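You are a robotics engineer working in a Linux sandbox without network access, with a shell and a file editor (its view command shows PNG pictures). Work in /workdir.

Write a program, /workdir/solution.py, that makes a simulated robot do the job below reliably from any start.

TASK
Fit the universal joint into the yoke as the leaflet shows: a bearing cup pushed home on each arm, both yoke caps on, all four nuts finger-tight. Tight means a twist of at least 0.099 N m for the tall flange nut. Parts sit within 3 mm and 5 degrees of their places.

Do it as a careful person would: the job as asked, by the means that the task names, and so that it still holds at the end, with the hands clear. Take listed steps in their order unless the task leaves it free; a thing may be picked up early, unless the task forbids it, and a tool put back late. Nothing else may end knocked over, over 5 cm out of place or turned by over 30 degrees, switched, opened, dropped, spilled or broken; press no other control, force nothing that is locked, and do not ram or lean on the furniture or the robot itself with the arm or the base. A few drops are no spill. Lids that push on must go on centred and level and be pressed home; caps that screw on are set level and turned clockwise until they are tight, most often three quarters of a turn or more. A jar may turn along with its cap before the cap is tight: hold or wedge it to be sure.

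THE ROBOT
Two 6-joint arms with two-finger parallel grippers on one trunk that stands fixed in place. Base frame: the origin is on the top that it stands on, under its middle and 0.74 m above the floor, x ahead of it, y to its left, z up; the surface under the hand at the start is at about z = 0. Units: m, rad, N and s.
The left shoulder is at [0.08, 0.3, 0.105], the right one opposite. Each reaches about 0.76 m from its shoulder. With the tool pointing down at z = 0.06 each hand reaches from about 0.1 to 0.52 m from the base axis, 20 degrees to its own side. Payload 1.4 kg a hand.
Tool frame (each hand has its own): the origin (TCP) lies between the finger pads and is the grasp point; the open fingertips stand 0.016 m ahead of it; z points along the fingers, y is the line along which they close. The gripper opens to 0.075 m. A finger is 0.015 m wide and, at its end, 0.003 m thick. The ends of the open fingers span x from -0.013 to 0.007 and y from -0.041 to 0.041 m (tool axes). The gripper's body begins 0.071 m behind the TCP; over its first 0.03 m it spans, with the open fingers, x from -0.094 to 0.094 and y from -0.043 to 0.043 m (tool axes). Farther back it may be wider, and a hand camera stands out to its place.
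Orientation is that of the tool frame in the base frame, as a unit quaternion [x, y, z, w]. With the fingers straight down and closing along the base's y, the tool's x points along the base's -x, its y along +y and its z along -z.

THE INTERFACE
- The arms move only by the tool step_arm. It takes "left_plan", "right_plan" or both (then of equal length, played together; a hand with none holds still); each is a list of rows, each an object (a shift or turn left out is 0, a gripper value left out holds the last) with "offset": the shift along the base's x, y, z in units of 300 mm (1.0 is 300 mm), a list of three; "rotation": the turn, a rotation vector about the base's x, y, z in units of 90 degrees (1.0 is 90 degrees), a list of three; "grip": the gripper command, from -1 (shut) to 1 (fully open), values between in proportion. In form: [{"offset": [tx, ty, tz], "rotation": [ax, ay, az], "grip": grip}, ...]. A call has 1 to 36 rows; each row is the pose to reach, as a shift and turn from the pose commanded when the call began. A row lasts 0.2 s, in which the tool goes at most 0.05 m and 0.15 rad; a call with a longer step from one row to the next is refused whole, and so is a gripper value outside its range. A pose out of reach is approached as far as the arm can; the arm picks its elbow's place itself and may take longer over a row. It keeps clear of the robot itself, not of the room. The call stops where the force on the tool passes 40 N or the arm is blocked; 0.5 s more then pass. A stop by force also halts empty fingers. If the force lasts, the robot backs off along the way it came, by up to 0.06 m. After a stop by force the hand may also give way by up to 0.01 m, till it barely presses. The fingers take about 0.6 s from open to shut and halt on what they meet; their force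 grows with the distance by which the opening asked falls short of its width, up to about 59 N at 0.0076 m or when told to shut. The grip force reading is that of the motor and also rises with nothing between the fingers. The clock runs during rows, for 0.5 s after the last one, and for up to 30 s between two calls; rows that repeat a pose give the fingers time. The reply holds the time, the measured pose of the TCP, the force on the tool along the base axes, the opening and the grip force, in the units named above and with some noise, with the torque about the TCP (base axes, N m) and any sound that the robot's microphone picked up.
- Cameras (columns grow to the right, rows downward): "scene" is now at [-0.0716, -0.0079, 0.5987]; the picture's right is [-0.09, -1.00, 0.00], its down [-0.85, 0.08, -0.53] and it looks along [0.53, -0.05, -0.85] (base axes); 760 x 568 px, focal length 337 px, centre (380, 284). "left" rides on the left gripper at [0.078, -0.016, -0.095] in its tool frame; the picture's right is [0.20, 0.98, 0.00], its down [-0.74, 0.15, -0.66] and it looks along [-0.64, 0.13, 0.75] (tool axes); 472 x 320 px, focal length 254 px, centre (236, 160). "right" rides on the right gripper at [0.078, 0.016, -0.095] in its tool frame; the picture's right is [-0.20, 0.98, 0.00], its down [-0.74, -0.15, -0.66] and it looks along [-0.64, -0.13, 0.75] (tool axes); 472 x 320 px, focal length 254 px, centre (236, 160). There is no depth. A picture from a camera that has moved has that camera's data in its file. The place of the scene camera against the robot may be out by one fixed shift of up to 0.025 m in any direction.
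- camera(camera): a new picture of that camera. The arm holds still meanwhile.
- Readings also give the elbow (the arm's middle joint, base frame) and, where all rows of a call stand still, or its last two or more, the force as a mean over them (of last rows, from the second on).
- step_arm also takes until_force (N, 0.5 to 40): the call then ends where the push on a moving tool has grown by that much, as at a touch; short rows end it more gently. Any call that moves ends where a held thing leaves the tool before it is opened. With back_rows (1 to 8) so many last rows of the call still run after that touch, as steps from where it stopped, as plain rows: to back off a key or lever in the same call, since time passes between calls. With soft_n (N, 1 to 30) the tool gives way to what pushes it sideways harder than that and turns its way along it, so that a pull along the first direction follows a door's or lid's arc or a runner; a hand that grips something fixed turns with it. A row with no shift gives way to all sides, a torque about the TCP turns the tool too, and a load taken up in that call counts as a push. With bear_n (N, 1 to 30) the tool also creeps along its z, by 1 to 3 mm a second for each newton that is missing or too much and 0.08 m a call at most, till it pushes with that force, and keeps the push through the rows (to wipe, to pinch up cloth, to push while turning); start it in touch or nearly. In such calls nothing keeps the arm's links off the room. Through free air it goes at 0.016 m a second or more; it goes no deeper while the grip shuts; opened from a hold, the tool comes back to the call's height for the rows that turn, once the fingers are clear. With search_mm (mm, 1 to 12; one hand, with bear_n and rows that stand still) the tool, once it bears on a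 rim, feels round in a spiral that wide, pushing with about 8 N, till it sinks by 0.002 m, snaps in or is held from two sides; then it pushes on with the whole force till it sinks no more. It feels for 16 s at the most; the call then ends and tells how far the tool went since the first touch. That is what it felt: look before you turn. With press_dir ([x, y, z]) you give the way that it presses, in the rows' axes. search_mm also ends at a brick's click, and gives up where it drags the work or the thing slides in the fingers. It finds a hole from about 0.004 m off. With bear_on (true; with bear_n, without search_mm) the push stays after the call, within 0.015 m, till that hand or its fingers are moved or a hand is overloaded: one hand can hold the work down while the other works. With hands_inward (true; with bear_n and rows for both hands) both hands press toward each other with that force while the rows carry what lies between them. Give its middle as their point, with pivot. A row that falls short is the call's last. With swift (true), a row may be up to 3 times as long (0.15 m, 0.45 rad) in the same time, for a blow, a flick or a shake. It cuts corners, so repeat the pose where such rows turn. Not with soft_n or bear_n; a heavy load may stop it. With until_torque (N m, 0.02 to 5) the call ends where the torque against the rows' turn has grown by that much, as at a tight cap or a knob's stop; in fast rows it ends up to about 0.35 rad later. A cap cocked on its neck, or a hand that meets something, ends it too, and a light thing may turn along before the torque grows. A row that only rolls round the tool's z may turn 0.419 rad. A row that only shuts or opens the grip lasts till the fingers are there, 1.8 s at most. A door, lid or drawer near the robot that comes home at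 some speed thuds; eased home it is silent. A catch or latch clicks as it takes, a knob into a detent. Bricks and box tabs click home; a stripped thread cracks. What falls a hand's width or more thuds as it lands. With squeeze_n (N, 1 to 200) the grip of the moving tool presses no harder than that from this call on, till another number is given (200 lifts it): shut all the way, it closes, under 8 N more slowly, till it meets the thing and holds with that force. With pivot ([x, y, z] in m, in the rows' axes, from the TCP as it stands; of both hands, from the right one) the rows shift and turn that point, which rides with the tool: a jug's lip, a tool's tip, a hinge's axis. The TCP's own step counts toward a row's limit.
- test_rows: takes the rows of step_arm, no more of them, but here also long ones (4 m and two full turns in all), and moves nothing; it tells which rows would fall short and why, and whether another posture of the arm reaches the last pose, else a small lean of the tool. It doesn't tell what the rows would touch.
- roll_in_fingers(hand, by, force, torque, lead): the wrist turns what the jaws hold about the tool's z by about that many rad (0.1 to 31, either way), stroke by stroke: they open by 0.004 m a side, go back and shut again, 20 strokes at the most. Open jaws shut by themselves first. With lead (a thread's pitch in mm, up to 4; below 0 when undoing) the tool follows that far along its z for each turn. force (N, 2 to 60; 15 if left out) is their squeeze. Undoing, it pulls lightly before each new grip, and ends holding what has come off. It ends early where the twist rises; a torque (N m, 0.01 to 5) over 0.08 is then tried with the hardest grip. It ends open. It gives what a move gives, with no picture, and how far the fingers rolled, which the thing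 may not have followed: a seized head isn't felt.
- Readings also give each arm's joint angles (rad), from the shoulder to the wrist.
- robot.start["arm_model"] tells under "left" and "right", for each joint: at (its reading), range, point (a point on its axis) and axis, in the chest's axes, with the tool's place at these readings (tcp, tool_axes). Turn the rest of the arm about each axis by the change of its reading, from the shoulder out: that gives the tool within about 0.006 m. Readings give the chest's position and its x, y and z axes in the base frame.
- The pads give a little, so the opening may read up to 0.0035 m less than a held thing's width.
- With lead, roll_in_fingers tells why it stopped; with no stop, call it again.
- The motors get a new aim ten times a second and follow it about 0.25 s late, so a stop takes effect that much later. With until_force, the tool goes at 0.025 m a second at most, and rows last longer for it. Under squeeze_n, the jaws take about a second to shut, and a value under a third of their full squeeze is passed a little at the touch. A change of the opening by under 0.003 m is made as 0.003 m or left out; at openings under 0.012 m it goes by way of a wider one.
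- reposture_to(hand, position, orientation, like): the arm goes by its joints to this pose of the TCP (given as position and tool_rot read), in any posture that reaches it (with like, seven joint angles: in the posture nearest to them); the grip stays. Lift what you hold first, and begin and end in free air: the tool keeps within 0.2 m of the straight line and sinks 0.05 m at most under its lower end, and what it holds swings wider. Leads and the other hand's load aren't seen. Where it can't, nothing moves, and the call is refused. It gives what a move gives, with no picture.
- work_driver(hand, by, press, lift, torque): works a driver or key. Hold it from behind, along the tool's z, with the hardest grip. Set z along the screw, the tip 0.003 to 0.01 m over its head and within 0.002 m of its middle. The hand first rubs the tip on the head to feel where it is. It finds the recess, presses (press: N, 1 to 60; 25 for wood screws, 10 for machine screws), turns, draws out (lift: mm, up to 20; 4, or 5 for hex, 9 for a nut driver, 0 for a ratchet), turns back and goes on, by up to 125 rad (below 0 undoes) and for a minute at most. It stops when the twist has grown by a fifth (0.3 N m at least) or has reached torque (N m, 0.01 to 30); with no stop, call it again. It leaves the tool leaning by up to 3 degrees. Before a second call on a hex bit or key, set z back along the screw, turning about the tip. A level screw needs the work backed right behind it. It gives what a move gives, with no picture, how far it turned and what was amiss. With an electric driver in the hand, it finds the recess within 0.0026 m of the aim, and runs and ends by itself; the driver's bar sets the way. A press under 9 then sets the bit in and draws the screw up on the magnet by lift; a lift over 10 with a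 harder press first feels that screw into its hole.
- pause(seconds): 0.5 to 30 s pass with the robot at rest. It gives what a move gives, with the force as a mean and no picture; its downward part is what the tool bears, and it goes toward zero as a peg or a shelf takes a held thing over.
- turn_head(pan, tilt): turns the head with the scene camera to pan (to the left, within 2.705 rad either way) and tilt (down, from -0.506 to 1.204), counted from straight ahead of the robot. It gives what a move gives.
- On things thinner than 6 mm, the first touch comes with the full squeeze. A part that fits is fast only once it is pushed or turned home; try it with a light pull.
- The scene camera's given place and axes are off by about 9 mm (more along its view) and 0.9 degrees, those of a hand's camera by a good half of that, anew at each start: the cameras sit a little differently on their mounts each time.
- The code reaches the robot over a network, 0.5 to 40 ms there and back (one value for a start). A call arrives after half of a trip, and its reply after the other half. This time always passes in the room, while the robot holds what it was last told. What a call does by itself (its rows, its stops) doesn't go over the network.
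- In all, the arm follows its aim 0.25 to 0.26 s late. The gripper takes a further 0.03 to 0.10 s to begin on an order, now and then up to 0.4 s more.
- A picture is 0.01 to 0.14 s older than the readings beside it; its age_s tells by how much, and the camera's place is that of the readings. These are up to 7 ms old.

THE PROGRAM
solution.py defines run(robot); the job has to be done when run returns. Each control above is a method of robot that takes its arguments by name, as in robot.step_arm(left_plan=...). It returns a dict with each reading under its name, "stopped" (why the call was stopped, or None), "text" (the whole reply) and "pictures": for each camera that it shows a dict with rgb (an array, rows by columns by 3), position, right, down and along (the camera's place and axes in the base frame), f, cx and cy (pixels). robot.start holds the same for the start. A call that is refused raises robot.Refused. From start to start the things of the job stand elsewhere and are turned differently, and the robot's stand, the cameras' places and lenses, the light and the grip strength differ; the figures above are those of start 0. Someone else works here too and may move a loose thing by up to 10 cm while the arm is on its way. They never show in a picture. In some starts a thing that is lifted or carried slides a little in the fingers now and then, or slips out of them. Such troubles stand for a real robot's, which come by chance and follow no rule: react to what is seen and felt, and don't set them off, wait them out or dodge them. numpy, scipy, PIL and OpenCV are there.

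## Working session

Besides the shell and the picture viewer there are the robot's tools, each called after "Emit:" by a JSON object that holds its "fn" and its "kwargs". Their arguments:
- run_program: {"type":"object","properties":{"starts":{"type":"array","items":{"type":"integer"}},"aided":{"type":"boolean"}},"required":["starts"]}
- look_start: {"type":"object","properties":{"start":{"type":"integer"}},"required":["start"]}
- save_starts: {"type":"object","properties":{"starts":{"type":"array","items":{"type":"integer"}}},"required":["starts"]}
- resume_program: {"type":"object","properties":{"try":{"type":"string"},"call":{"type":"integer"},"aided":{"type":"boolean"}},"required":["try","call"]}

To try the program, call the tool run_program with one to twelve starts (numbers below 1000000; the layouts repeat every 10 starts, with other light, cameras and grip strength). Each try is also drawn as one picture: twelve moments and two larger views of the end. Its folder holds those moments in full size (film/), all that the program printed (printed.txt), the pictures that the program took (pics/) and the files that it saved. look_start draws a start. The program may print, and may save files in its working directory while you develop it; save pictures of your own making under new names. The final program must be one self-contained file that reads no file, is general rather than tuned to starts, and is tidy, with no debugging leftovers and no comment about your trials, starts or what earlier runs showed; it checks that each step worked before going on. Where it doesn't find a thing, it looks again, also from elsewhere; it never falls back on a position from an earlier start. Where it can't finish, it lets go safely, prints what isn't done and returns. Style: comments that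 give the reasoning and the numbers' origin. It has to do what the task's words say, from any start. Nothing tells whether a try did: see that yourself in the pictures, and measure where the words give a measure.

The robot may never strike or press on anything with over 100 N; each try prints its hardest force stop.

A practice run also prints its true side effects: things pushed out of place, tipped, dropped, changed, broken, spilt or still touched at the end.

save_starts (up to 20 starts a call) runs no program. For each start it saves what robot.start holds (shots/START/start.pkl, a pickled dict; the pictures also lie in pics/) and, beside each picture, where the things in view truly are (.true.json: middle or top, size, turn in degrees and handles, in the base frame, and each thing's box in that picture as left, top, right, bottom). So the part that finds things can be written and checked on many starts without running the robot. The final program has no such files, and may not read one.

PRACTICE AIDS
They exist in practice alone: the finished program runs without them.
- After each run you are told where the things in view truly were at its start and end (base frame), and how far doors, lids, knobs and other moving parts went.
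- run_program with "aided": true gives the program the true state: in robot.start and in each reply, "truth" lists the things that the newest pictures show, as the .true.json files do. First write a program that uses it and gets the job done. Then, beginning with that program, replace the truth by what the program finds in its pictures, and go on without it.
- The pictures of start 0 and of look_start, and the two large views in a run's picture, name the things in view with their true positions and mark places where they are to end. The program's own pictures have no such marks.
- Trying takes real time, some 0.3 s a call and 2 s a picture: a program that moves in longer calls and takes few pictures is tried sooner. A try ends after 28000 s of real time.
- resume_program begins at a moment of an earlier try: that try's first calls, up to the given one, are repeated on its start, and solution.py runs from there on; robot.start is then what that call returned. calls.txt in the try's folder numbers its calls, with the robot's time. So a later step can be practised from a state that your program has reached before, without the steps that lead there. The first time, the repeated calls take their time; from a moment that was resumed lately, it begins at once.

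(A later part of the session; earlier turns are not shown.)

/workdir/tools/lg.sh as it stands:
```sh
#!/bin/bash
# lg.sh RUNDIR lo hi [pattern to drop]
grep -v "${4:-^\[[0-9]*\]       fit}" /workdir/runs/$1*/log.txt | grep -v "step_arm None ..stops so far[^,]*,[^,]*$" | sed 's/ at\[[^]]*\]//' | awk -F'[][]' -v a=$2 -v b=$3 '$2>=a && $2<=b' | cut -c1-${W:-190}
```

```bash
cd /workdir; W=230 tools/lg.sh 035_start13 605 705
```

```text
[605]    open_to 0.0750 ->  (0.0s) w=74.8 g=0.1 F=[0.1, 0.8, 0.4] M=[-0.05, -0.03, -0.02]
[606]    travel ->  (0.3s) right miss[0.2 0.5 0.7 0.2 0.2 0.3] q=[-1 -36 129 74 -16 41] w=74.8 g=0.0 F=[-1.9, 0.0, -2.9] M=[0.01, 0.0, 0.01]
[607]       through 0.55 score 0.25 along 0.23
[607]    measure -> [220.3 -200.4 66.6 0.1 -0.3 44.9] (0.1s) off seat[-0.4 0.2 0.3] truth [-0 2 -1] y-45.0 t90
[607] > achieve the cup of the first saddle t=1174.7 real=1505
[607] > finish t=1174.7 real=1505
[607] > check t=1174.7 real=1505
[607] > visit [266.1 -200.2 78.3] cup[264.3 -199.2 66.3 -0.3 0.1 134.4] truth [2 0 -0] y45.0 t90 [706.3 -707.9 0.0] t=1174.7 real=1505
[608]    travel ->  (0.1s) right miss[-0.8 -0.7 0.9 -0.1 -0.2 0.4] q=[-6 -23 124 78 -15 94] w=74.8 g=0.0 F=[1.9, 0.8, 1.0] M=[0.0, -0.02, 0.03]
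[609]       through 0.40 score 0.36 along 0.03
[609]    measure -> [266.9 -200.5 66.4 -0.5 0.2 135.0] (0.1s) off seat[-0.7 -0.3 0.1] truth [-1 1 -0] y45.0 t90
[609] > achieve the cup of the second saddle t=1178.2 real=1510
[609] > finish t=1178.2 real=1510
[609] > check t=1178.2 real=1510
[609] > visit [220.6 -154.4 78.3] cup[220.6 -155.5 66.4 0.2 0.4 -45.8] truth [-1 3 -0] y-135.0 t90 [-706.3 707.9 0.0] t=1178.2 real=1510
[610]    travel ->  (0.1s) right miss[1.3 0.1 -0.7 0.0 -0.1 -0.6] q=[11 -25 125 79 -15 91] w=74.8 g=0.1 F=[2.5, 0.8, 0.8] M=[-0.02, -0.01, -0.04]
[611]       through 0.47 score 0.32 along 0.08
[611]    measure -> [220.9 -154.6 66.3 -0.1 -0.3 -45.2] (0.1s) off seat[0.4 0.1 0.0] truth [-1 3 -0] y-135.0 t90
[611] > achieve the cup of the first free arm t=1180.5 real=1514
[611] > finish t=1180.5 real=1514
[611] > check t=1180.5 real=1514
[611] > visit [266.6 -154.5 78.3] cup[265.8 -154.7 66.5 0.8 0.3 -134.7] truth [0 3 -1] y135.0 t90 [706.3 708.0 0.0] t=1180.5 real=1514
[612]    travel ->  (0.1s) right miss[-2.5 0.6 0.0 -0.1 0.8 0.2] q=[8 -14 118 77 -15 88] w=74.8 g=0.0 F=[-1.6, 0.9, -0.3] M=[0.0, 0.03, -0.07]
[613]       through 0.50 score 0.30 along 0.18
[613]    measure -> [266.9 -154.3 66.2 -0.6 -0.3 -135.0] (0.2s) off seat[-0.3 -0.1 -0.1] truth [-1 2 -0] y135.0 t90
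[613] > achieve the first cap t=1182.7 real=1517
[613] > pick t=1182.7 real=1517
[613] > visit [322.7 -67.0 8.0] t=1182.7 real=1517
[614]    travel ->  (0.2s) right miss[-0.6 0.1 0.7 0.4 0.0 -0.0] q=[24 14 107 61 -15 83] w=74.8 g=0.1 F=[-4.0, -2.3, -0.6] M=[0.01, 0.02, -0.03]
[615] > take_in  [322.7 -67.0 8.0] t=1186.7 real=1522
[615]    identify  [329.8 -67.8 8.0] -> cap[328.3 -65.6 9.5 0.0 0.0 26.4] truth [-0 3 1] y-154.0 t0 (3.3s) 
[615] < take_in 
[615]    find cap [243.0 -177.0 0.0] -> cap[328.3 -65.6 9.5 0.0 0.0 26.4] truth [-0 3 1] y-154.0 t0 (4.3s) 
[615]    pick cap[328.3 -65.6 9.5 0.0 0.0 26.4] truth [-0 3 1] y-154.0 t0 -> Choice(0.8 right w=0.016 short=None grasp[-22.5 0.0 15.6 0.0 180.0 0.0]) (0.2s) 
[616]    open_to 0.0300 ->  (0.0s) w=29.8 g=0.2 F=[0.1, 0.6, 0.3] M=[-0.02, -0.02, 0.01]
[617]    travel ->  (0.2s) right miss[0.0 0.3 -0.5 0.1 -0.1 -0.3] q=[41 19 97 64 -0 15] w=29.8 g=0.0 F=[2.6, 3.0, 0.5] M=[0.05, -0.02, -0.03]
[618] > confirm  cap[328.3 -65.6 9.5 0.0 0.0 26.4] truth [-0 3 1] y-154.0 t0 t=1195.7 real=1533
[618]    identify  [328.3 -65.6 9.5] -> cap[329.1 -67.8 9.5 0.0 0.0 26.4] truth [-1 5 1] y-154.0 t0 (3.3s) 
[618]       locate merit 1.70
[618]    relocate -> [329.1 -67.8 7.8 0.5 -0.0 26.4] (0.2s) truth [-1 5 2] y-154.0 t0
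[619]    glide ->  (0.0s) miss[0.1 -0.1 1.4 -0.2 -0.2 -0.1] w=29.8 g=0.1 F=[-0.2, 0.0, 1.8] M=[0.01, 0.02, -0.03]
[620]       locate merit 1.70
[620]    relocate -> [329.7 -68.4 7.4 0.8 -0.1 26.2] (0.2s) truth [-2 5 3] y-154.0 t0
[621]    glide ->  (0.0s) miss[-0.2 -1.2 -0.5 -0.2 -0.0 0.4] w=29.8 g=0.0 F=[0.1, 0.8, 0.9] M=[-0.03, -0.02, -0.06]
[622]       locate merit 1.69
[622]    relocate -> [329.7 -68.2 7.6 1.2 -0.3 26.5] (0.2s) truth [-2 5 2] y-154.0 t0
[623]    glide ->  (0.0s) miss[0.0 0.0 -1.0 -0.2 0.2 0.0] w=29.8 g=0.1 F=[0.7, 1.4, 0.0] M=[-0.04, 0.0, -0.02]
[624]       locate merit 1.65
[624]    relocate -> [329.7 -67.7 7.7 1.2 -0.3 26.4] (0.2s) truth [-2 5 2] y-154.0 t0
[625]    glide ->  (0.0s) miss[-0.1 -0.3 -0.7 -0.2 0.1 0.2] w=29.8 g=0.0 F=[0.6, 1.4, -0.8] M=[-0.05, -0.02, 0.0]
[626]       locate merit 1.66
[626]    relocate -> [329.5 -67.5 7.9 1.2 -0.3 26.5] (0.2s) truth [-2 4 2] y-154.0 t0
[627]    glide ->  (0.0s) miss[0.3 -0.1 -0.3 0.1 -0.1 -0.2] w=29.8 g=0.0 F=[2.3, 2.2, -1.8] M=[0.0, -0.03, 0.02]
[628]       locate merit 1.66
[628]    relocate -> [329.5 -67.6 7.8 1.5 -0.3 26.5] (0.2s) truth [-2 5 2] y-154.0 t0
[629]    open_to 0 ->  (0.0s) w=15.8 g=28.7 F=[-1.2, -1.8, -0.4] M=[-0.01, 0.02, 0.03]
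[630]    open_to 0 ->  (0.0s) w=15.7 g=57.2 F=[2.7, 3.4, 0.2] M=[-0.09, 0.03, 0.03]
[631]    glide ->  (0.0s) miss[0.1 0.0 -2.0 0.2 0.3 -0.2] w=15.7 g=56.9 F=[-0.3, 0.5, -2.6] M=[0.01, -0.02, 0.01]
[631] > put t=1212.1 real=1558
[632]    watch ->  (0.2s) UNTIED held[0.2 -0.1 0.9 0.2 0.2 -0.1] off seat[138.7 49.3 -34.8] truth [-2 5 1] y-154.0 t1
[632]    put -> Choice(0.4 right w=None short=0.0  place[0.0 0.0 0.0 0.0 0.0 0.0]) (0.0s) 
[632] > insert Choice(0.4 right w=None short=0.0  place[0.0 0.0 0.0 0.0 0.0 0.0]) t=1212.1 real=1559
[633]    travel ->  (0.8s) right miss[-0.4 1.6 2.0 0.3 0.2 -0.3] q=[27 -10 111 79 -1 -17] w=15.7 g=56.3 F=[3.7, 3.0, 1.8] M=[0.02, 0.08, -0.05]
[633] > line_up Choice(0.4 right w=None short=0.0  place[0.0 0.0 0.0 0.0 0.0 0.0]) [0.0 0.0 0.7] [-22.3 -0.1 16.5 -0.1 -179.8 -0.3] t=1216.4 real=1568
[634]    watch ->  (0.3s) held[0.3 -0.1 0.8 0.1 0.2 -0.0] off seat[2.6 3.2 44.9] truth [-2 1 2] y-135.0 t1
[635]    glide ->  (0.0s) miss[-0.3 -0.3 0.3 0.1 0.0 0.1] w=15.7 g=56.5 F=[2.6, 2.1, 0.6] M=[0.02, 0.07, -0.03]
[636]    watch ->  (0.3s) held[0.3 -0.0 0.8 0.0 0.2 0.0] off seat[-0.4 0.0 40.2] truth [-1 2 1] y-135.0 t1
[637]    glide ->  (0.0s) miss[-0.4 -0.5 -0.3 -0.0 0.0 0.1] w=15.7 g=56.8 F=[1.8, 1.3, 1.0] M=[0.02, 0.06, -0.02]
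[638]    watch ->  (0.3s) held[0.3 -0.0 0.8 0.0 0.2 -0.0] off seat[-0.6 0.0 37.3] truth [-2 2 1] y-135.0 t1
[639]    glide ->  (0.0s) miss[-0.5 -0.0 0.5 -0.2 -0.1 0.2] w=15.7 g=57.4 F=[-0.8, -0.9, -0.3] M=[0.01, 0.03, 0.02]
[640]    watch ->  (0.3s) held[0.1 -0.1 1.0 0.2 0.1 -0.1] off seat[-0.5 -0.8 36.3] truth [-2 1 1] y-135.0 t1
[641]    glide ->  (0.0s) miss[1.0 -1.1 -0.4 -0.3 -0.2 0.0] w=15.7 g=57.4 F=[-0.9, -0.3, -1.1] M=[-0.02, 0.06, -0.01]
[642]    watch ->  (0.3s) held[0.2 -0.1 0.9 0.2 0.2 -0.1] off seat[-0.2 -0.7 35.3] truth [-2 1 1] y-135.0 t1
[643]    glide ->  (0.0s) miss[0.5 -0.4 -0.4 -0.2 -0.2 0.1] w=15.7 g=57.2 F=[2.6, 1.8, 0.1] M=[-0.01, 0.0, 0.03]
[644]    watch ->  (0.3s) held[0.2 -0.1 0.9 0.1 0.2 -0.1] off seat[0.2 -0.6 35.2] truth [-2 2 1] y-135.0 t1
[644] > work_in Choice(0.4 right w=None short=0.0  place[0.0 0.0 0.0 0.0 0.0 0.0]) [0.0 0.0 0.7] t=1223.5 real=1584
[645]    press ->  (0.0s) 0.0N miss[-0.7 -0.1 0.7 0.0 0.1 0.0] w=15.7 g=57.0 F=[-1.0, -0.6, -1.3] M=[-0.11, -0.01, -0.01]
[646]    watch ->  (0.3s) held[0.2 -0.1 0.9 0.1 0.1 -0.1] off seat[-0.7 0.0 29.8] truth [-2 2 2] y-135.0 t1
[647]    press ->  (0.0s) 0.0N miss[-1.3 -0.4 4.6 -0.0 -0.3 -0.2] w=15.7 g=57.1 F=[2.6, 2.2, 16.9] M=[0.14, 0.01, 0.0]
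[648]    watch ->  (0.3s) held[0.1 -0.1 0.8 -0.0 -0.5 -0.0] off seat[-0.8 0.2 29.4] truth [-2 2 2] y-135.0 t0
[649]    press ->  (0.0s) 2.0N miss[-0.7 0.1 0.6 0.2 0.2 -0.1] w=15.7 g=57.0 F=[0.7, 0.8, 3.4] M=[0.02, 0.0, 0.0]
[650]    watch ->  (0.3s) held[0.1 -0.1 0.5 -0.0 -1.2 -0.0] off seat[-0.7 0.6 29.4] truth [-1 1 2] y-135.0 t0
[651]    press ->  (0.0s) 4.0N miss[0.9 1.3 -1.2 0.3 -0.1 -0.2] w=15.7 g=56.5 F=[-0.2, -0.3, -1.6] M=[-0.07, -0.02, 0.01]
[652]    watch ->  (0.3s) held[0.1 -0.1 0.5 -0.1 -1.2 -0.0] off seat[1.6 0.4 27.8] truth [-1 2 2] y-135.0 t0
[653]    press ->  (0.0s) 4.0N miss[1.0 1.4 -1.1 0.1 -0.0 -0.2] w=15.7 g=56.5 F=[0.8, 1.1, -0.7] M=[-0.08, -0.02, -0.01]
[654]    watch ->  (0.3s) held[0.0 -0.1 0.5 -0.1 -1.2 -0.0] off seat[1.7 0.3 26.4] truth [-1 2 2] y-135.0 t1
[655]    press ->  (0.0s) 4.0N miss[0.9 1.1 -0.9 0.1 -0.0 -0.2] w=15.7 g=57.0 F=[-1.9, -0.5, -1.4] M=[-0.06, -0.08, 0.02]
[656]    watch ->  (0.3s) held[0.0 -0.1 0.5 -0.1 -1.2 -0.0] off seat[1.7 0.4 25.1] truth [-1 2 1] y-135.0 t1
[657]    press ->  (0.0s) 4.0N miss[0.9 1.1 -0.4 0.4 0.0 -0.3] w=15.7 g=56.7 F=[-2.4, 0.2, -0.7] M=[-0.06, -0.02, 0.01]
[658]    watch ->  (0.3s) held[-0.0 -0.1 0.6 0.0 -1.2 -0.1] off seat[1.7 0.0 24.6] truth [-1 1 2] y-135.0 t0
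[658] < work_in 0.0246
[659]    glide ->  (0.0s) miss[0.3 0.2 -0.6 0.1 -0.1 -0.3] w=15.7 g=57.0 F=[-0.2, 0.6, -2.8] M=[-0.07, -0.06, -0.01]
[659] > line_up Choice(0.4 right w=None short=0.0  place[0.0 0.0 0.0 0.0 0.0 0.0]) [-0.0 1.0 0.7] [-22.3 -0.1 16.5 -0.1 -179.8 -0.3] t=1260.4 real=1647
[660]    watch ->  (0.3s) held[0.2 -0.1 0.4 0.0 -1.1 -0.0] off seat[0.5 -0.5 42.3] truth [-1 1 1] y-136.0 t0
[661]    glide ->  (0.0s) miss[-0.9 0.1 0.7 0.0 0.3 0.1] w=15.7 g=57.3 F=[-0.4, -0.3, -1.9] M=[-0.04, 0.0, 0.06]
[662]    watch ->  (0.3s) held[0.1 -0.1 0.5 0.1 -1.2 -0.0] off seat[-0.2 1.2 40.3] truth [-1 2 1] y-135.0 t1
[663]    glide ->  (0.0s) miss[-0.2 0.1 1.0 0.2 -0.1 -0.1] w=15.7 g=57.1 F=[-0.9, -0.5, 0.6] M=[-0.01, 0.01, 0.03]
[664]    watch ->  (0.3s) held[0.0 -0.1 0.6 0.0 -1.2 -0.1] off seat[0.9 1.2 39.0] truth [-1 2 2] y-135.0 t1
[665]    glide ->  (0.0s) miss[-0.4 0.2 0.0 0.2 0.1 -0.0] w=15.7 g=57.0 F=[1.3, 0.1, 0.7] M=[-0.06, 0.06, 0.03]
[666]    watch ->  (0.3s) held[-0.1 -0.1 0.7 0.1 -1.3 -0.0] off seat[0.8 1.3 35.7] truth [-2 2 2] y-135.0 t1
[666] > work_in Choice(0.4 right w=None short=0.0  place[0.0 0.0 0.0 0.0 0.0 0.0]) [-0.0 1.0 0.7] t=1264.7 real=1657
[667]    press ->  (0.0s) 0.0N miss[0.3 0.0 -1.0 -0.3 -0.0 0.1] w=15.7 g=57.3 F=[0.2, 0.2, -1.0] M=[-0.04, -0.01, -0.02]
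[668]    watch ->  (0.3s) held[0.1 -0.1 0.5 -0.0 -1.2 0.0] off seat[0.9 0.5 27.8] truth [-2 1 2] y-135.0 t1
[669]    press ->  (0.0s) 0.0N miss[0.3 -0.0 -1.2 -0.4 -0.0 0.0] w=15.7 g=57.2 F=[-2.4, -0.1, -0.4] M=[-0.04, 0.0, -0.01]
[670]    watch ->  (0.3s) held[0.0 -0.1 0.6 0.1 -1.2 -0.0] off seat[0.8 0.2 20.2] truth [-2 2 1] y-135.0 t1
[671]    press ->  (0.0s) 0.0N miss[0.6 -0.2 -0.6 -0.4 -0.0 0.3] w=15.7 g=57.0 F=[-1.3, 0.1, -0.3] M=[-0.07, 0.02, -0.03]
[672]    watch ->  (0.3s) held[0.0 -0.1 0.7 -0.1 -1.2 0.1] off seat[1.1 0.1 5.2] truth [-1 1 1] y-135.0 t1
[673]    press ->  (0.0s) 0.0N miss[0.5 -0.4 -0.1 -0.5 -0.1 -0.0] w=15.7 g=57.0 F=[-2.7, -1.7, 2.2] M=[0.12, -0.14, 0.01]
[674]    watch ->  (0.3s) held[0.5 -0.0 0.2 -0.0 -0.9 0.1] off seat[0.2 -0.3 -0.7] truth [-1 1 1] y-135.0 t1
[674] < work_in -0.0007
[675]    press ->  (0.0s) 1.0N miss[0.2 0.1 -0.0 -0.1 0.1 0.3] w=15.7 g=57.1 F=[-0.9, 0.0, 2.7] M=[0.15, -0.09, -0.05]
[676]    open_to 0.0227 ->  (0.0s) w=22.7 g=0.0 F=[-1.7, -1.1, 0.2] M=[-0.01, 0.04, 0.01]
[677]    glide ->  (0.0s) miss[0.4 0.6 -1.3 -0.3 0.2 0.3] w=22.7 g=0.0 F=[0.4, -0.4, -1.7] M=[0.0, -0.03, -0.01]
[677] > finish t=1289.4 real=1698
[677] > check t=1289.4 real=1698
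[677] > visit [266.3 -200.4 87.5] cap[266.8 -200.4 74.8 -0.9 0.5 45.2] truth [-1 2 1] y-136.0 t0 [0.0 0.0 1000.0] t=1289.4 real=1698
[678]    open_to 0.0750 ->  (0.0s) w=75.0 g=0.0 F=[1.6, 0.9, 1.4] M=[0.04, 0.02, -0.06]
[679]    travel ->  (0.2s) right miss[-1.3 -1.0 -0.2 -0.7 0.3 -0.2] q=[11 -33 125 68 -21 -45] w=75.0 g=0.0 F=[2.0, 0.9, 1.3] M=[-0.03, 0.02, -0.02]
[680]       through 0.44 score 0.42 along 0.63
[680]    measure -> [265.7 -201.1 75.8 0.2 -0.1 44.3] (0.2s) off seat[-0.9 -0.1 0.3] truth [0 3 0] y-136.0 t0
[680] > achieve the second cap t=1292.9 real=1702
[680] > pick t=1292.9 real=1702
[680] > visit [47.0 169.2 8.0] t=1292.9 real=1702
[681]    travel ->  (0.1s) right miss[1.2 0.8 -1.4 0.4 -0.8 -0.1] q=[71 29 89 49 -40 41] w=75.0 g=0.1 F=[-1.7, -4.9, -0.2] M=[0.03, -0.1, -0.02]
[682] > take_in  [47.0 169.2 8.0] t=1298.0 real=1707
[682]    identify  [47.5 171.1 8.0] -> cap[53.6 173.3 9.5 0.0 0.0 77.6] truth [-4 -1 1] y-102.0 t0 (3.5s) 
[682] < take_in 
[682]    find cap [243.0 -177.0 0.0] -> cap[53.6 173.3 9.5 0.0 0.0 77.6] truth [-4 -1 1] y-102.0 t0 (4.1s) 
[682]    pick cap[53.6 173.3 9.5 0.0 0.0 77.6] truth [-4 -1 1] y-102.0 t0 -> Choice(2.6 left w=0.016 short=None grasp[14.9 -0.0 14.3 177.3 -0.0 31.3]) (0.1s) 
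[682] > park t=1298.0 real=1711
[683]    travel ->  (0.3s) right miss[0.8 0.1 0.7 0.2 -0.3 -0.5] q=[-42 25 73 83 -3 0] w=75.0 g=0.0 F=[-5.7, 4.4, -3.3] M=[0.0, -0.07, -0.01]
[685]    open_to 0.0300 ->  (0.0s) w=29.8 g=0.1 F=[-0.5, 1.8, -0.1] M=[0.0, 0.01, -0.02]
[686]     step_arm None ["left hand out of reach, approached as far as the arm can: row 28 (row 28: the arm would meet the robot's body; short by 0.005 m and 0.035 rad)", 'the left forearm leant on something, up to 15 N']
[686] PRINT Working on the second cap: out of reach.
[686] > pick t=1321.2 real=1732
[686]    find cap [243.0 -177.0 0.0] -> cap[53.6 173.3 9.5 0.0 0.0 77.6] truth [-4 -1 1] y-102.0 t0 (0.0s) 
[686]    pick cap[53.6 173.3 9.5 0.0 0.0 77.6] truth [-4 -1 1] y-102.0 t0 -> Choice(3.4 left w=0.016 short=None grasp[14.9 -0.0 14.3 177.3 -0.0 31.3]) (0.1s) 
[687]     step_arm None ["left hand out of reach, approached as far as the arm can: row 1 (row 1: the arm would meet the robot's body; short by 0.007 m and 0.07 rad)", 'the left forearm leant on something, up to 13 N']
[687] PRINT Working on the second cap: out of reach.
[687] > pick t=1322.5 real=1734
[687]    find cap [243.0 -177.0 0.0] -> cap[53.6 173.3 9.5 0.0 0.0 77.6] truth [-4 -1 1] y-102.0 t0 (0.0s) 
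[687]    pick cap[53.6 173.3 9.5 0.0 0.0 77.6] truth [-4 -1 1] y-102.0 t0 -> Choice(4.9 left w=0.016 short=None grasp[14.9 -0.0 14.3 177.3 -0.0 31.3]) (0.8s) 
[688]     step_arm None ["left hand out of reach, approached as far as the arm can: row 1 (row 1: the arm would meet the robot's body; short by 0.007 m and 0.07 rad)", 'the left forearm leant on something, up to 13 N']
[688] PRINT Working on the second cap: out of reach.
[688] > pick t=1324.6 real=1736
[688]    find cap [243.0 -177.0 0.0] -> cap[53.6 173.3 9.5 0.0 0.0 77.6] truth [-4 -1 1] y-102.0 t0 (0.0s) 
[688]    pick cap[53.6 173.3 9.5 0.0 0.0 77.6] truth [-4 -1 1] y-102.0 t0 -> Choice(6.4 left w=0.016 short=None grasp[14.9 -0.0 14.3 177.3 -0.0 31.3]) (0.8s) 
[689]     step_arm None ["left hand out of reach, approached as far as the arm can: row 1 (row 1: the arm would meet the robot's body; short by 0.007 m and 0.07 rad)", 'the left forearm leant on something, up to 13 N']
[689] PRINT Working on the second cap: out of reach.
[689] > pick t=1326.6 real=1739
[689]    find cap [243.0 -177.0 0.0] -> cap[53.6 173.3 9.5 0.0 0.0 77.6] truth [-4 -1 1] y-102.0 t0 (0.0s) 
[689]    pick cap[53.6 173.3 9.5 0.0 0.0 77.6] truth [-4 -1 1] y-102.0 t0 -> Choice(7.1 left w=0.016 short=None grasp[-17.7 0.0 16.0 179.3 -0.0 15.7]) (0.8s) 
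[690]     step_arm None ["left hand out of reach, approached as far as the arm can: row 2 (row 2: the arm would meet the robot's body; short by 0.006 m and 0.035 rad)", 'the left forearm leant on something, up to 21 N']
[690] PRINT Working on the second cap: out of reach.
[690] > pick t=1328.9 real=1743
[690]    find cap [243.0 -177.0 0.0] -> cap[53.6 173.3 9.5 0.0 0.0 77.6] truth [-4 -1 1] y-102.0 t0 (0.0s) 
[690]    pick cap[53.6 173.3 9.5 0.0 0.0 77.6] truth [-4 -1 1] y-102.0 t0 -> Choice(8.5 left w=0.016 short=None grasp[14.9 -0.0 14.3 177.3 -0.0 31.3]) (0.8s) 
[691]     step_arm None ["left hand out of reach, approached as far as the arm can: row 1 (row 1: the arm would meet the robot's body; short by 0.008 m and 0.052 rad)", 'the left forearm leant on something, up to 21 N']
[691] PRINT Working on the second cap: out of reach.
[691] > pick t=1331.0 real=1746
[691]    find cap [243.0 -177.0 0.0] -> cap[53.6 173.3 9.5 0.0 0.0 77.6] truth [-4 -1 1] y-102.0 t0 (0.0s) 
[691]    pick cap[53.6 173.3 9.5 0.0 0.0 77.6] truth [-4 -1 1] y-102.0 t0 -> Choice(9.3 left w=0.016 short=None grasp[-17.7 0.0 16.0 179.3 -0.0 15.7]) (0.8s) 
[692]     step_arm None ["left hand out of reach, approached as far as the arm can: row 1 (row 1: the arm would meet the robot's body; short by 0.007 m and 0.035 rad)", 'the left forearm leant on something, up to 21 N']
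[692] PRINT Working on the second cap: out of reach.
[692] > pick t=1333.0 real=1749
[692]    find cap [243.0 -177.0 0.0] -> cap[53.6 173.3 9.5 0.0 0.0 77.6] truth [-4 -1 1] y-102.0 t0 (0.0s) 
[692]    pick cap[53.6 173.3 9.5 0.0 0.0 77.6] truth [-4 -1 1] y-102.0 t0 -> Choice(10.7 left w=0.016 short=None grasp[14.9 -0.0 14.3 177.3 -0.0 31.3]) (0.7s) 
[693]     step_arm None ["left hand out of reach, approached as far as the arm can: row 1 (row 1: the arm would meet the robot's body; short by 0.008 m and 0.052 rad)", 'the left forearm leant on something, up to 21 N']
[693] PRINT Working on the second cap: out of reach.
[693] > pick t=1334.9 real=1751
[693]    find cap [243.0 -177.0 0.0] -> cap[53.6 173.3 9.5 0.0 0.0 77.6] truth [-4 -1 1] y-102.0 t0 (0.0s) 
[693]    pick cap[53.6 173.3 9.5 0.0 0.0 77.6] truth [-4 -1 1] y-102.0 t0 -> Choice(11.4 left w=0.016 short=None grasp[-21.1 0.0 14.8 179.3 -0.0 15.7]) (0.8s) 
[694]     step_arm None ["left hand out of reach, approached as far as the arm can: row 1 (row 1: the arm would meet the robot's body; short by 0.006 m and 0.035 rad)", 'the left forearm leant on something, up to 21 N']
[694] PRINT Working on the second cap: out of reach.
[694] > pick t=1336.8 real=1754
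[694]    find cap [243.0 -177.0 0.0] -> cap[53.6 173.3 9.5 0.0 0.0 77.6] truth [-4 -1 1] y-102.0 t0 (0.0s) 
[694]    pick cap[53.6 173.3 9.5 0.0 0.0 77.6] truth [-4 -1 1] y-102.0 t0 -> Choice(12.8 left w=0.016 short=None grasp[14.9 -0.0 14.3 177.3 -0.0 31.3]) (0.8s) 
[695]     step_arm None ["left hand out of reach, approached as far as the arm can: row 1 (row 1: the arm would meet the robot's body; short by 0.008 m and 0.052 rad)", 'the left forearm leant on something, up to 21 N']
[695] PRINT Working on the second cap: out of reach.
[695] > pick t=1338.9 real=1757
[695]    find cap [243.0 -177.0 0.0] -> cap[53.6 173.3 9.5 0.0 0.0 77.6] truth [-4 -1 1] y-102.0 t0 (0.0s) 
[695]    pick cap[53.6 173.3 9.5 0.0 0.0 77.6] truth [-4 -1 1] y-102.0 t0 -> Choice(13.5 left w=0.016 short=None grasp[-21.1 0.0 14.8 179.3 -0.0 15.7]) (0.8s) 
[696]     step_arm None ["left hand out of reach, approached as far as the arm can: row 1 (row 1: the arm would meet the robot's body; short by 0.007 m and 0.035 rad)", 'the left forearm leant on something, up to 21 N']
[696] PRINT Working on the second cap: out of reach.
[696] > pick t=1340.9 real=1760
[696]    find cap [243.0 -177.0 0.0] -> cap[53.6 173.3 9.5 0.0 0.0 77.6] truth [-4 -1 1] y-102.0 t0 (0.0s) 
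[696]    pick cap[53.6 173.3 9.5 0.0 0.0 77.6] truth [-4 -1 1] y-102.0 t0 -> Choice(14.9 left w=0.016 short=None grasp[14.9 -0.0 14.3 177.3 -0.0 31.3]) (0.8s) 
[697]     step_arm None ["left hand out of reach, approached as far as the arm can: row 1 (row 1: the arm would meet the robot's body; short by 0.007 m and 0.052 rad)", 'the left forearm leant on something, up to 21 N']
[697] PRINT Working on the second cap: out of reach.
[697] > pick t=1342.9 real=1763
[697]    find cap [243.0 -177.0 0.0] -> cap[53.6 173.3 9.5 0.0 0.0 77.6] truth [-4 -1 1] y-102.0 t0 (0.0s) 
[697]    pick cap[53.6 173.3 9.5 0.0 0.0 77.6] truth [-4 -1 1] y-102.0 t0 -> Choice(15.6 left w=0.016 short=None grasp[-21.1 0.0 14.8 179.3 -0.0 15.7]) (0.8s) 
[698]     step_arm None ["left hand out of reach, approached as far as the arm can: row 1 (row 1: the arm would meet the robot's body; short by 0.006 m and 0.035 rad)", 'the left forearm leant on something, up to 21 N']
[698] PRINT Working on the second cap: out of reach.
[698] > pick t=1344.9 real=1767
[698]    find cap [243.0 -177.0 0.0] -> cap[53.6 173.3 9.5 0.0 0.0 77.6] truth [-4 -1 1] y-102.0 t0 (0.0s) 
[698]    pick cap[53.6 173.3 9.5 0.0 0.0 77.6] truth [-4 -1 1] y-102.0 t0 -> Choice(17.0 left w=0.016 short=None grasp[14.9 -0.0 14.3 177.3 -0.0 31.3]) (0.8s) 
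[699]     step_arm None ["left hand out of reach, approached as far as the arm can: row 1 (row 1: the arm would meet the robot's body; short by 0.008 m and 0.052 rad)", 'the left forearm leant on something, up to 21 N']
[699] PRINT Working on the second cap: out of reach.
[699] > pick t=1347.0 real=1769
[699]    find cap [243.0 -177.0 0.0] -> cap[53.6 173.3 9.5 0.0 0.0 77.6] truth [-4 -1 1] y-102.0 t0 (0.0s) 
[699]    pick cap[53.6 173.3 9.5 0.0 0.0 77.6] truth [-4 -1 1] y-102.0 t0 -> Choice(17.7 left w=0.016 short=None grasp[-21.1 0.0 14.8 179.3 -0.0 15.7]) (0.8s) 
[700]     step_arm None ["left hand out of reach, approached as far as the arm can: row 1 (row 1: the arm would meet the robot's body; short by 0.006 m and 0.035 rad)", 'the left forearm leant on something, up to 21 N']
[700] PRINT Working on the second cap: out of reach.
[700] > pick t=1349.0 real=1772
[700]    find cap [243.0 -177.0 0.0] -> cap[53.6 173.3 9.5 0.0 0.0 77.6] truth [-4 -1 1] y-102.0 t0 (0.0s) 
[700]    pick cap[53.6 173.3 9.5 0.0 0.0 77.6] truth [-4 -1 1] y-102.0 t0 -> Choice(19.0 left w=0.016 short=None grasp[14.9 -0.0 14.3 177.3 -0.0 31.3]) (0.8s) 
[701]     step_arm None ["left hand out of reach, approached as far as the arm can: row 1 (row 1: the arm would meet the robot's body; short by 0.008 m and 0.052 rad)", 'the left forearm leant on something, up to 21 N']
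[701] PRINT Working on the second cap: out of reach.
[701] PRINT Stopped: the second cap takes too many steps.
[701] > park t=1351.0 real=1774
[702]     step_arm None ['the left forearm leant on something, up to 24 N']
[702]    open_to 0.0750 ->  (0.0s) w=74.5 g=0.1 F=[16.5, -6.7, -2.9] M=[0.1, 0.01, 0.04]
[703]     step_arm None ['the left forearm leant on something, up to 21 N']
[704]    travel ->  (1.4s) left miss[-0.2 -3.7 0.3 1.0 -1.5 -0.5] q=[-12 -10 75 85 0 -17] w=74.5 g=0.0 F=[2.2, -0.1, 3.1] M=[-0.03, -0.07, 0.03]
[704] PRINT Not done: the second cap, the first nut, the second nut, the third nut, the fourth nut.
[704] end t 1361.6 real 1783 cpu 413
```

```bash
cd /workdir; ls runs/035_start13 | grep -v "^[dpm][0-9]\|^ck_"; ls runs/035_start13/film; grep -n "leant" runs/*/log.txt | cut -c1-150 | awk -F: '{print $1}' | uniq -c; ls runs/035_start13/m*.png | tail -3
```

```text
calls.txt
film
film.png
log.txt
pics
printed.txt
solution.py
00_0s.png
01_54s.png
02_101s.png
03_170s.png
04_243s.png
05_378s.png
06_530s.png
07_713s.png
08_828s.png
09_996s.png
10_1111s.png
11_1362s.png
     18 runs/035_start13/log.txt
runs/035_start13/m0543.png
runs/035_start13/m0615.png
runs/035_start13/m0682.png
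```

```bash
cd /workdir; ls runs | tail; ls runs/035_start13/pics | tail -5
```

```text
031_start9
032_start4
032_start9
033_start14
033_start19
034_start14
035_start10
035_start12
035_start13
035_start16
728_right.png
734_right.json
734_right.png
736_right.json
736_right.png
```

View /workdir/runs/035_start13/film.png

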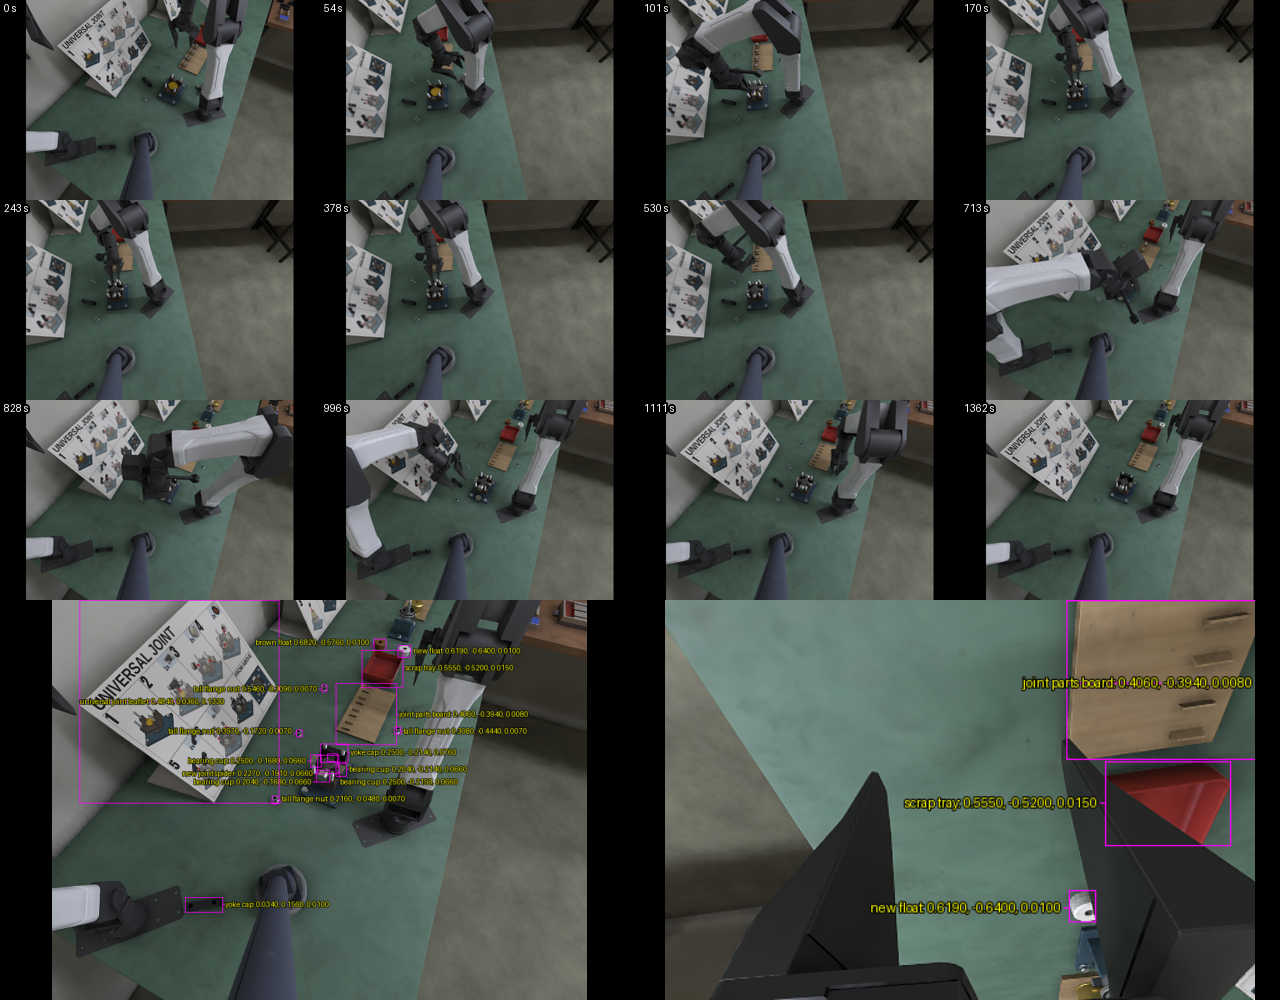

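```bash
cd /workdir; W=260 tools/lg.sh 035_start13 0 30 | grep -v "fit\|glide" | head -50; tail -30 runs/035_start13/calls.txt | cut -c1-150
```

```text
[0] > survey t=0.0 real=1
[5] < survey [243.0 -177.0 0.0 0.0 0.0 -45.1] leaflet [497.7 45.5 0.0 0.0 0.0 -40.0]
[5] > achieve the spider t=9.8 real=12
[5] > pick t=9.8 real=12
[5] > visit [300.0 -232.0 8.0] t=9.8 real=12
[5] > calibrate right t=9.8 real=12
[5] > park t=9.8 real=13
[6]    travel ->  (0.1s) right miss[-0.8 -1.0 -0.4 -0.4 0.2 0.1] q=[-18 -8 124 77 -40 3] w=75.0 g=0.1 F=[3.2, -2.2, 0.5] M=[-0.07, -0.02, 0.05]
[8]    travel ->  (0.2s) right miss[-0.3 0.6 -0.6 -0.4 0.8 -0.6] q=[76 -29 129 77 24 -47] w=75.0 g=0.0 F=[0.4, 0.9, 0.5] M=[0.02, 0.07, 0.0]
[10]    travel ->  (0.8s) right miss[1.8 1.0 0.7 -0.6 -0.1 0.5] q=[34 -41 121 80 2 93] w=75.0 g=0.0 F=[-0.3, 0.6, 1.1] M=[-0.06, -0.02, 0.0]
[12]    travel ->  (0.1s) right miss[-0.0 -0.9 -0.0 -0.1 0.1 0.0] q=[6 -47 126 81 -15 91] w=75.0 g=0.0 F=[0.2, -0.6, 0.1] M=[-0.05, 0.0, 0.01]
[14]    travel ->  (0.1s) right miss[-1.9 0.3 -0.5 0.3 0.9 -0.1] q=[57 -43 124 81 16 92] w=75.0 g=0.1 F=[0.6, -0.2, -1.9] M=[0.01, 0.05, -0.05]
[16]    travel ->  (0.4s) right miss[1.0 0.0 1.4 -0.2 0.1 -0.4] q=[43 -19 115 84 0 -97] w=75.0 g=0.0 F=[-2.0, 0.4, -2.2] M=[-0.02, -0.06, 0.02]
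[17] < calibrate errors [-1.6 -0.7 -0.1 1.3 -2.2 -0.3 0.0 2.5 3.0 3.2 -0.0 -0.0] base [22.2 11.7 0.0] true [16.0 16.0 0.0] mount [-3.2 -4.9 2.1 -0.0 0.3 0.0] 0.95
[17] > visit [300.0 -232.0 8.0]   t=42.5 real=39
[18]    travel ->  (0.1s) right miss[-0.4 -0.2 -0.1 0.1 0.2 0.6] q=[22 -13 121 73 -0 -98] w=75.0 g=0.1 F=[-0.8, -0.9, -0.5] M=[-0.03, 0.02, 0.04]
[19] > take_in  [300.0 -232.0 8.0] t=45.3 real=41
[19]    identify  [300.0 -232.0 8.0] ->  (2.9s) 
[19] < take_in 
[19] > visit [209.8 -338.9 8.0] t=45.3 real=45
[20]    travel ->  (0.1s) right miss[0.2 1.7 -0.4 0.3 0.0 0.1] q=[-3 -3 126 71 5 -22] w=75.0 g=0.0 F=[-0.7, 0.7, 0.6] M=[0.07, 0.02, 0.04]
[21] > take_in  [209.8 -338.9 8.0] t=53.8 real=49
[21]    identify  [202.6 -334.7 8.0] -> spider[202.0 -338.3 12.0 0.0 0.0 40.5] truth [5 4 0] y131.0 t0 (2.5s) 
[21] < take_in 
[21]    find spider [243.0 -177.0 0.0] -> spider[202.0 -338.3 12.0 0.0 0.0 40.5] truth [5 4 0] y131.0 t0 (13.7s) 
[21]    pick spider[202.0 -338.3 12.0 0.0 0.0 40.5] truth [5 4 0] y131.0 t0 -> Choice(3.0 right w=0.016 short=None grasp[-0.0 -30.0 11.0 127.3 127.3 0.0]) (0.0s) 
[22]    open_to 0.0300 ->  (0.0s) w=30.0 g=0.1 F=[2.4, -0.2, 0.6] M=[0.04, 0.0, 0.03]
[23]    travel ->  (0.1s) right miss[-0.4 -1.5 -0.3 -0.3 0.7 0.1] q=[-32 -14 132 62 1 17] w=30.0 g=0.0 F=[3.9, -1.1, 1.7] M=[0.02, 0.04, 0.02]
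[24] > confirm  spider[202.0 -338.3 12.0 0.0 0.0 40.5] truth [5 4 0] y131.0 t0 t=61.6 real=57
[24]    identify  [202.0 -338.3 12.0] -> spider[202.5 -337.7 12.0 0.0 0.0 40.6] truth [4 4 0] y131.0 t0 (2.6s) 
[24]       locate merit 1.40
[24]    relocate -> [202.5 -337.7 11.5 0.6 -0.1 40.6] (0.2s) truth [4 4 0] y131.0 t0
[26]       locate merit 1.38
[26]    relocate -> [202.5 -337.8 11.8 0.8 -0.3 40.7] (0.3s) truth [4 4 0] y131.0 t0
[28]       locate merit 1.34
[28]    relocate -> [202.4 -337.8 11.7 0.7 -0.4 40.6] (0.3s) truth [5 4 0] y131.0 t0
[29]    open_to 0 ->  (0.0s) w=19.2 g=27.6 F=[-1.8, 0.1, 1.0] M=[0.02, -0.07, -0.02]
[30]    open_to 0.0300 ->  (0.0s) w=30.2 g=0.0 F=[1.7, -0.5, 0.3] M=[0.0, 0.02, -0.03]
675 1286.9 s step_arm
676 1288.1 s step_arm
677 1289.4 s step_arm
678 1290.9 s step_arm
679 1292.9 s step_arm
680 1292.9 s camera
681 1298.0 s step_arm
682 1298.0 s camera
683 1307.7 s step_arm
684 1312.1 s step_arm
685 1313.8 s step_arm
686 1321.2 s step_arm
687 1322.5 s step_arm
688 1324.6 s step_arm
689 1326.6 s step_arm
690 1328.9 s step_arm
691 1331.0 s step_arm
692 1333.0 s step_arm
693 1334.9 s step_arm
694 1336.8 s step_arm
695 1338.9 s step_arm
696 1340.9 s step_arm
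697 1342.9 s step_arm
698 1344.9 s step_arm
699 1347.0 s step_arm
700 1349.0 s step_arm
701 1351.0 s step_arm
702 1351.9 s step_arm
703 1360.9 s step_arm
704 1361.6 s step_arm
```

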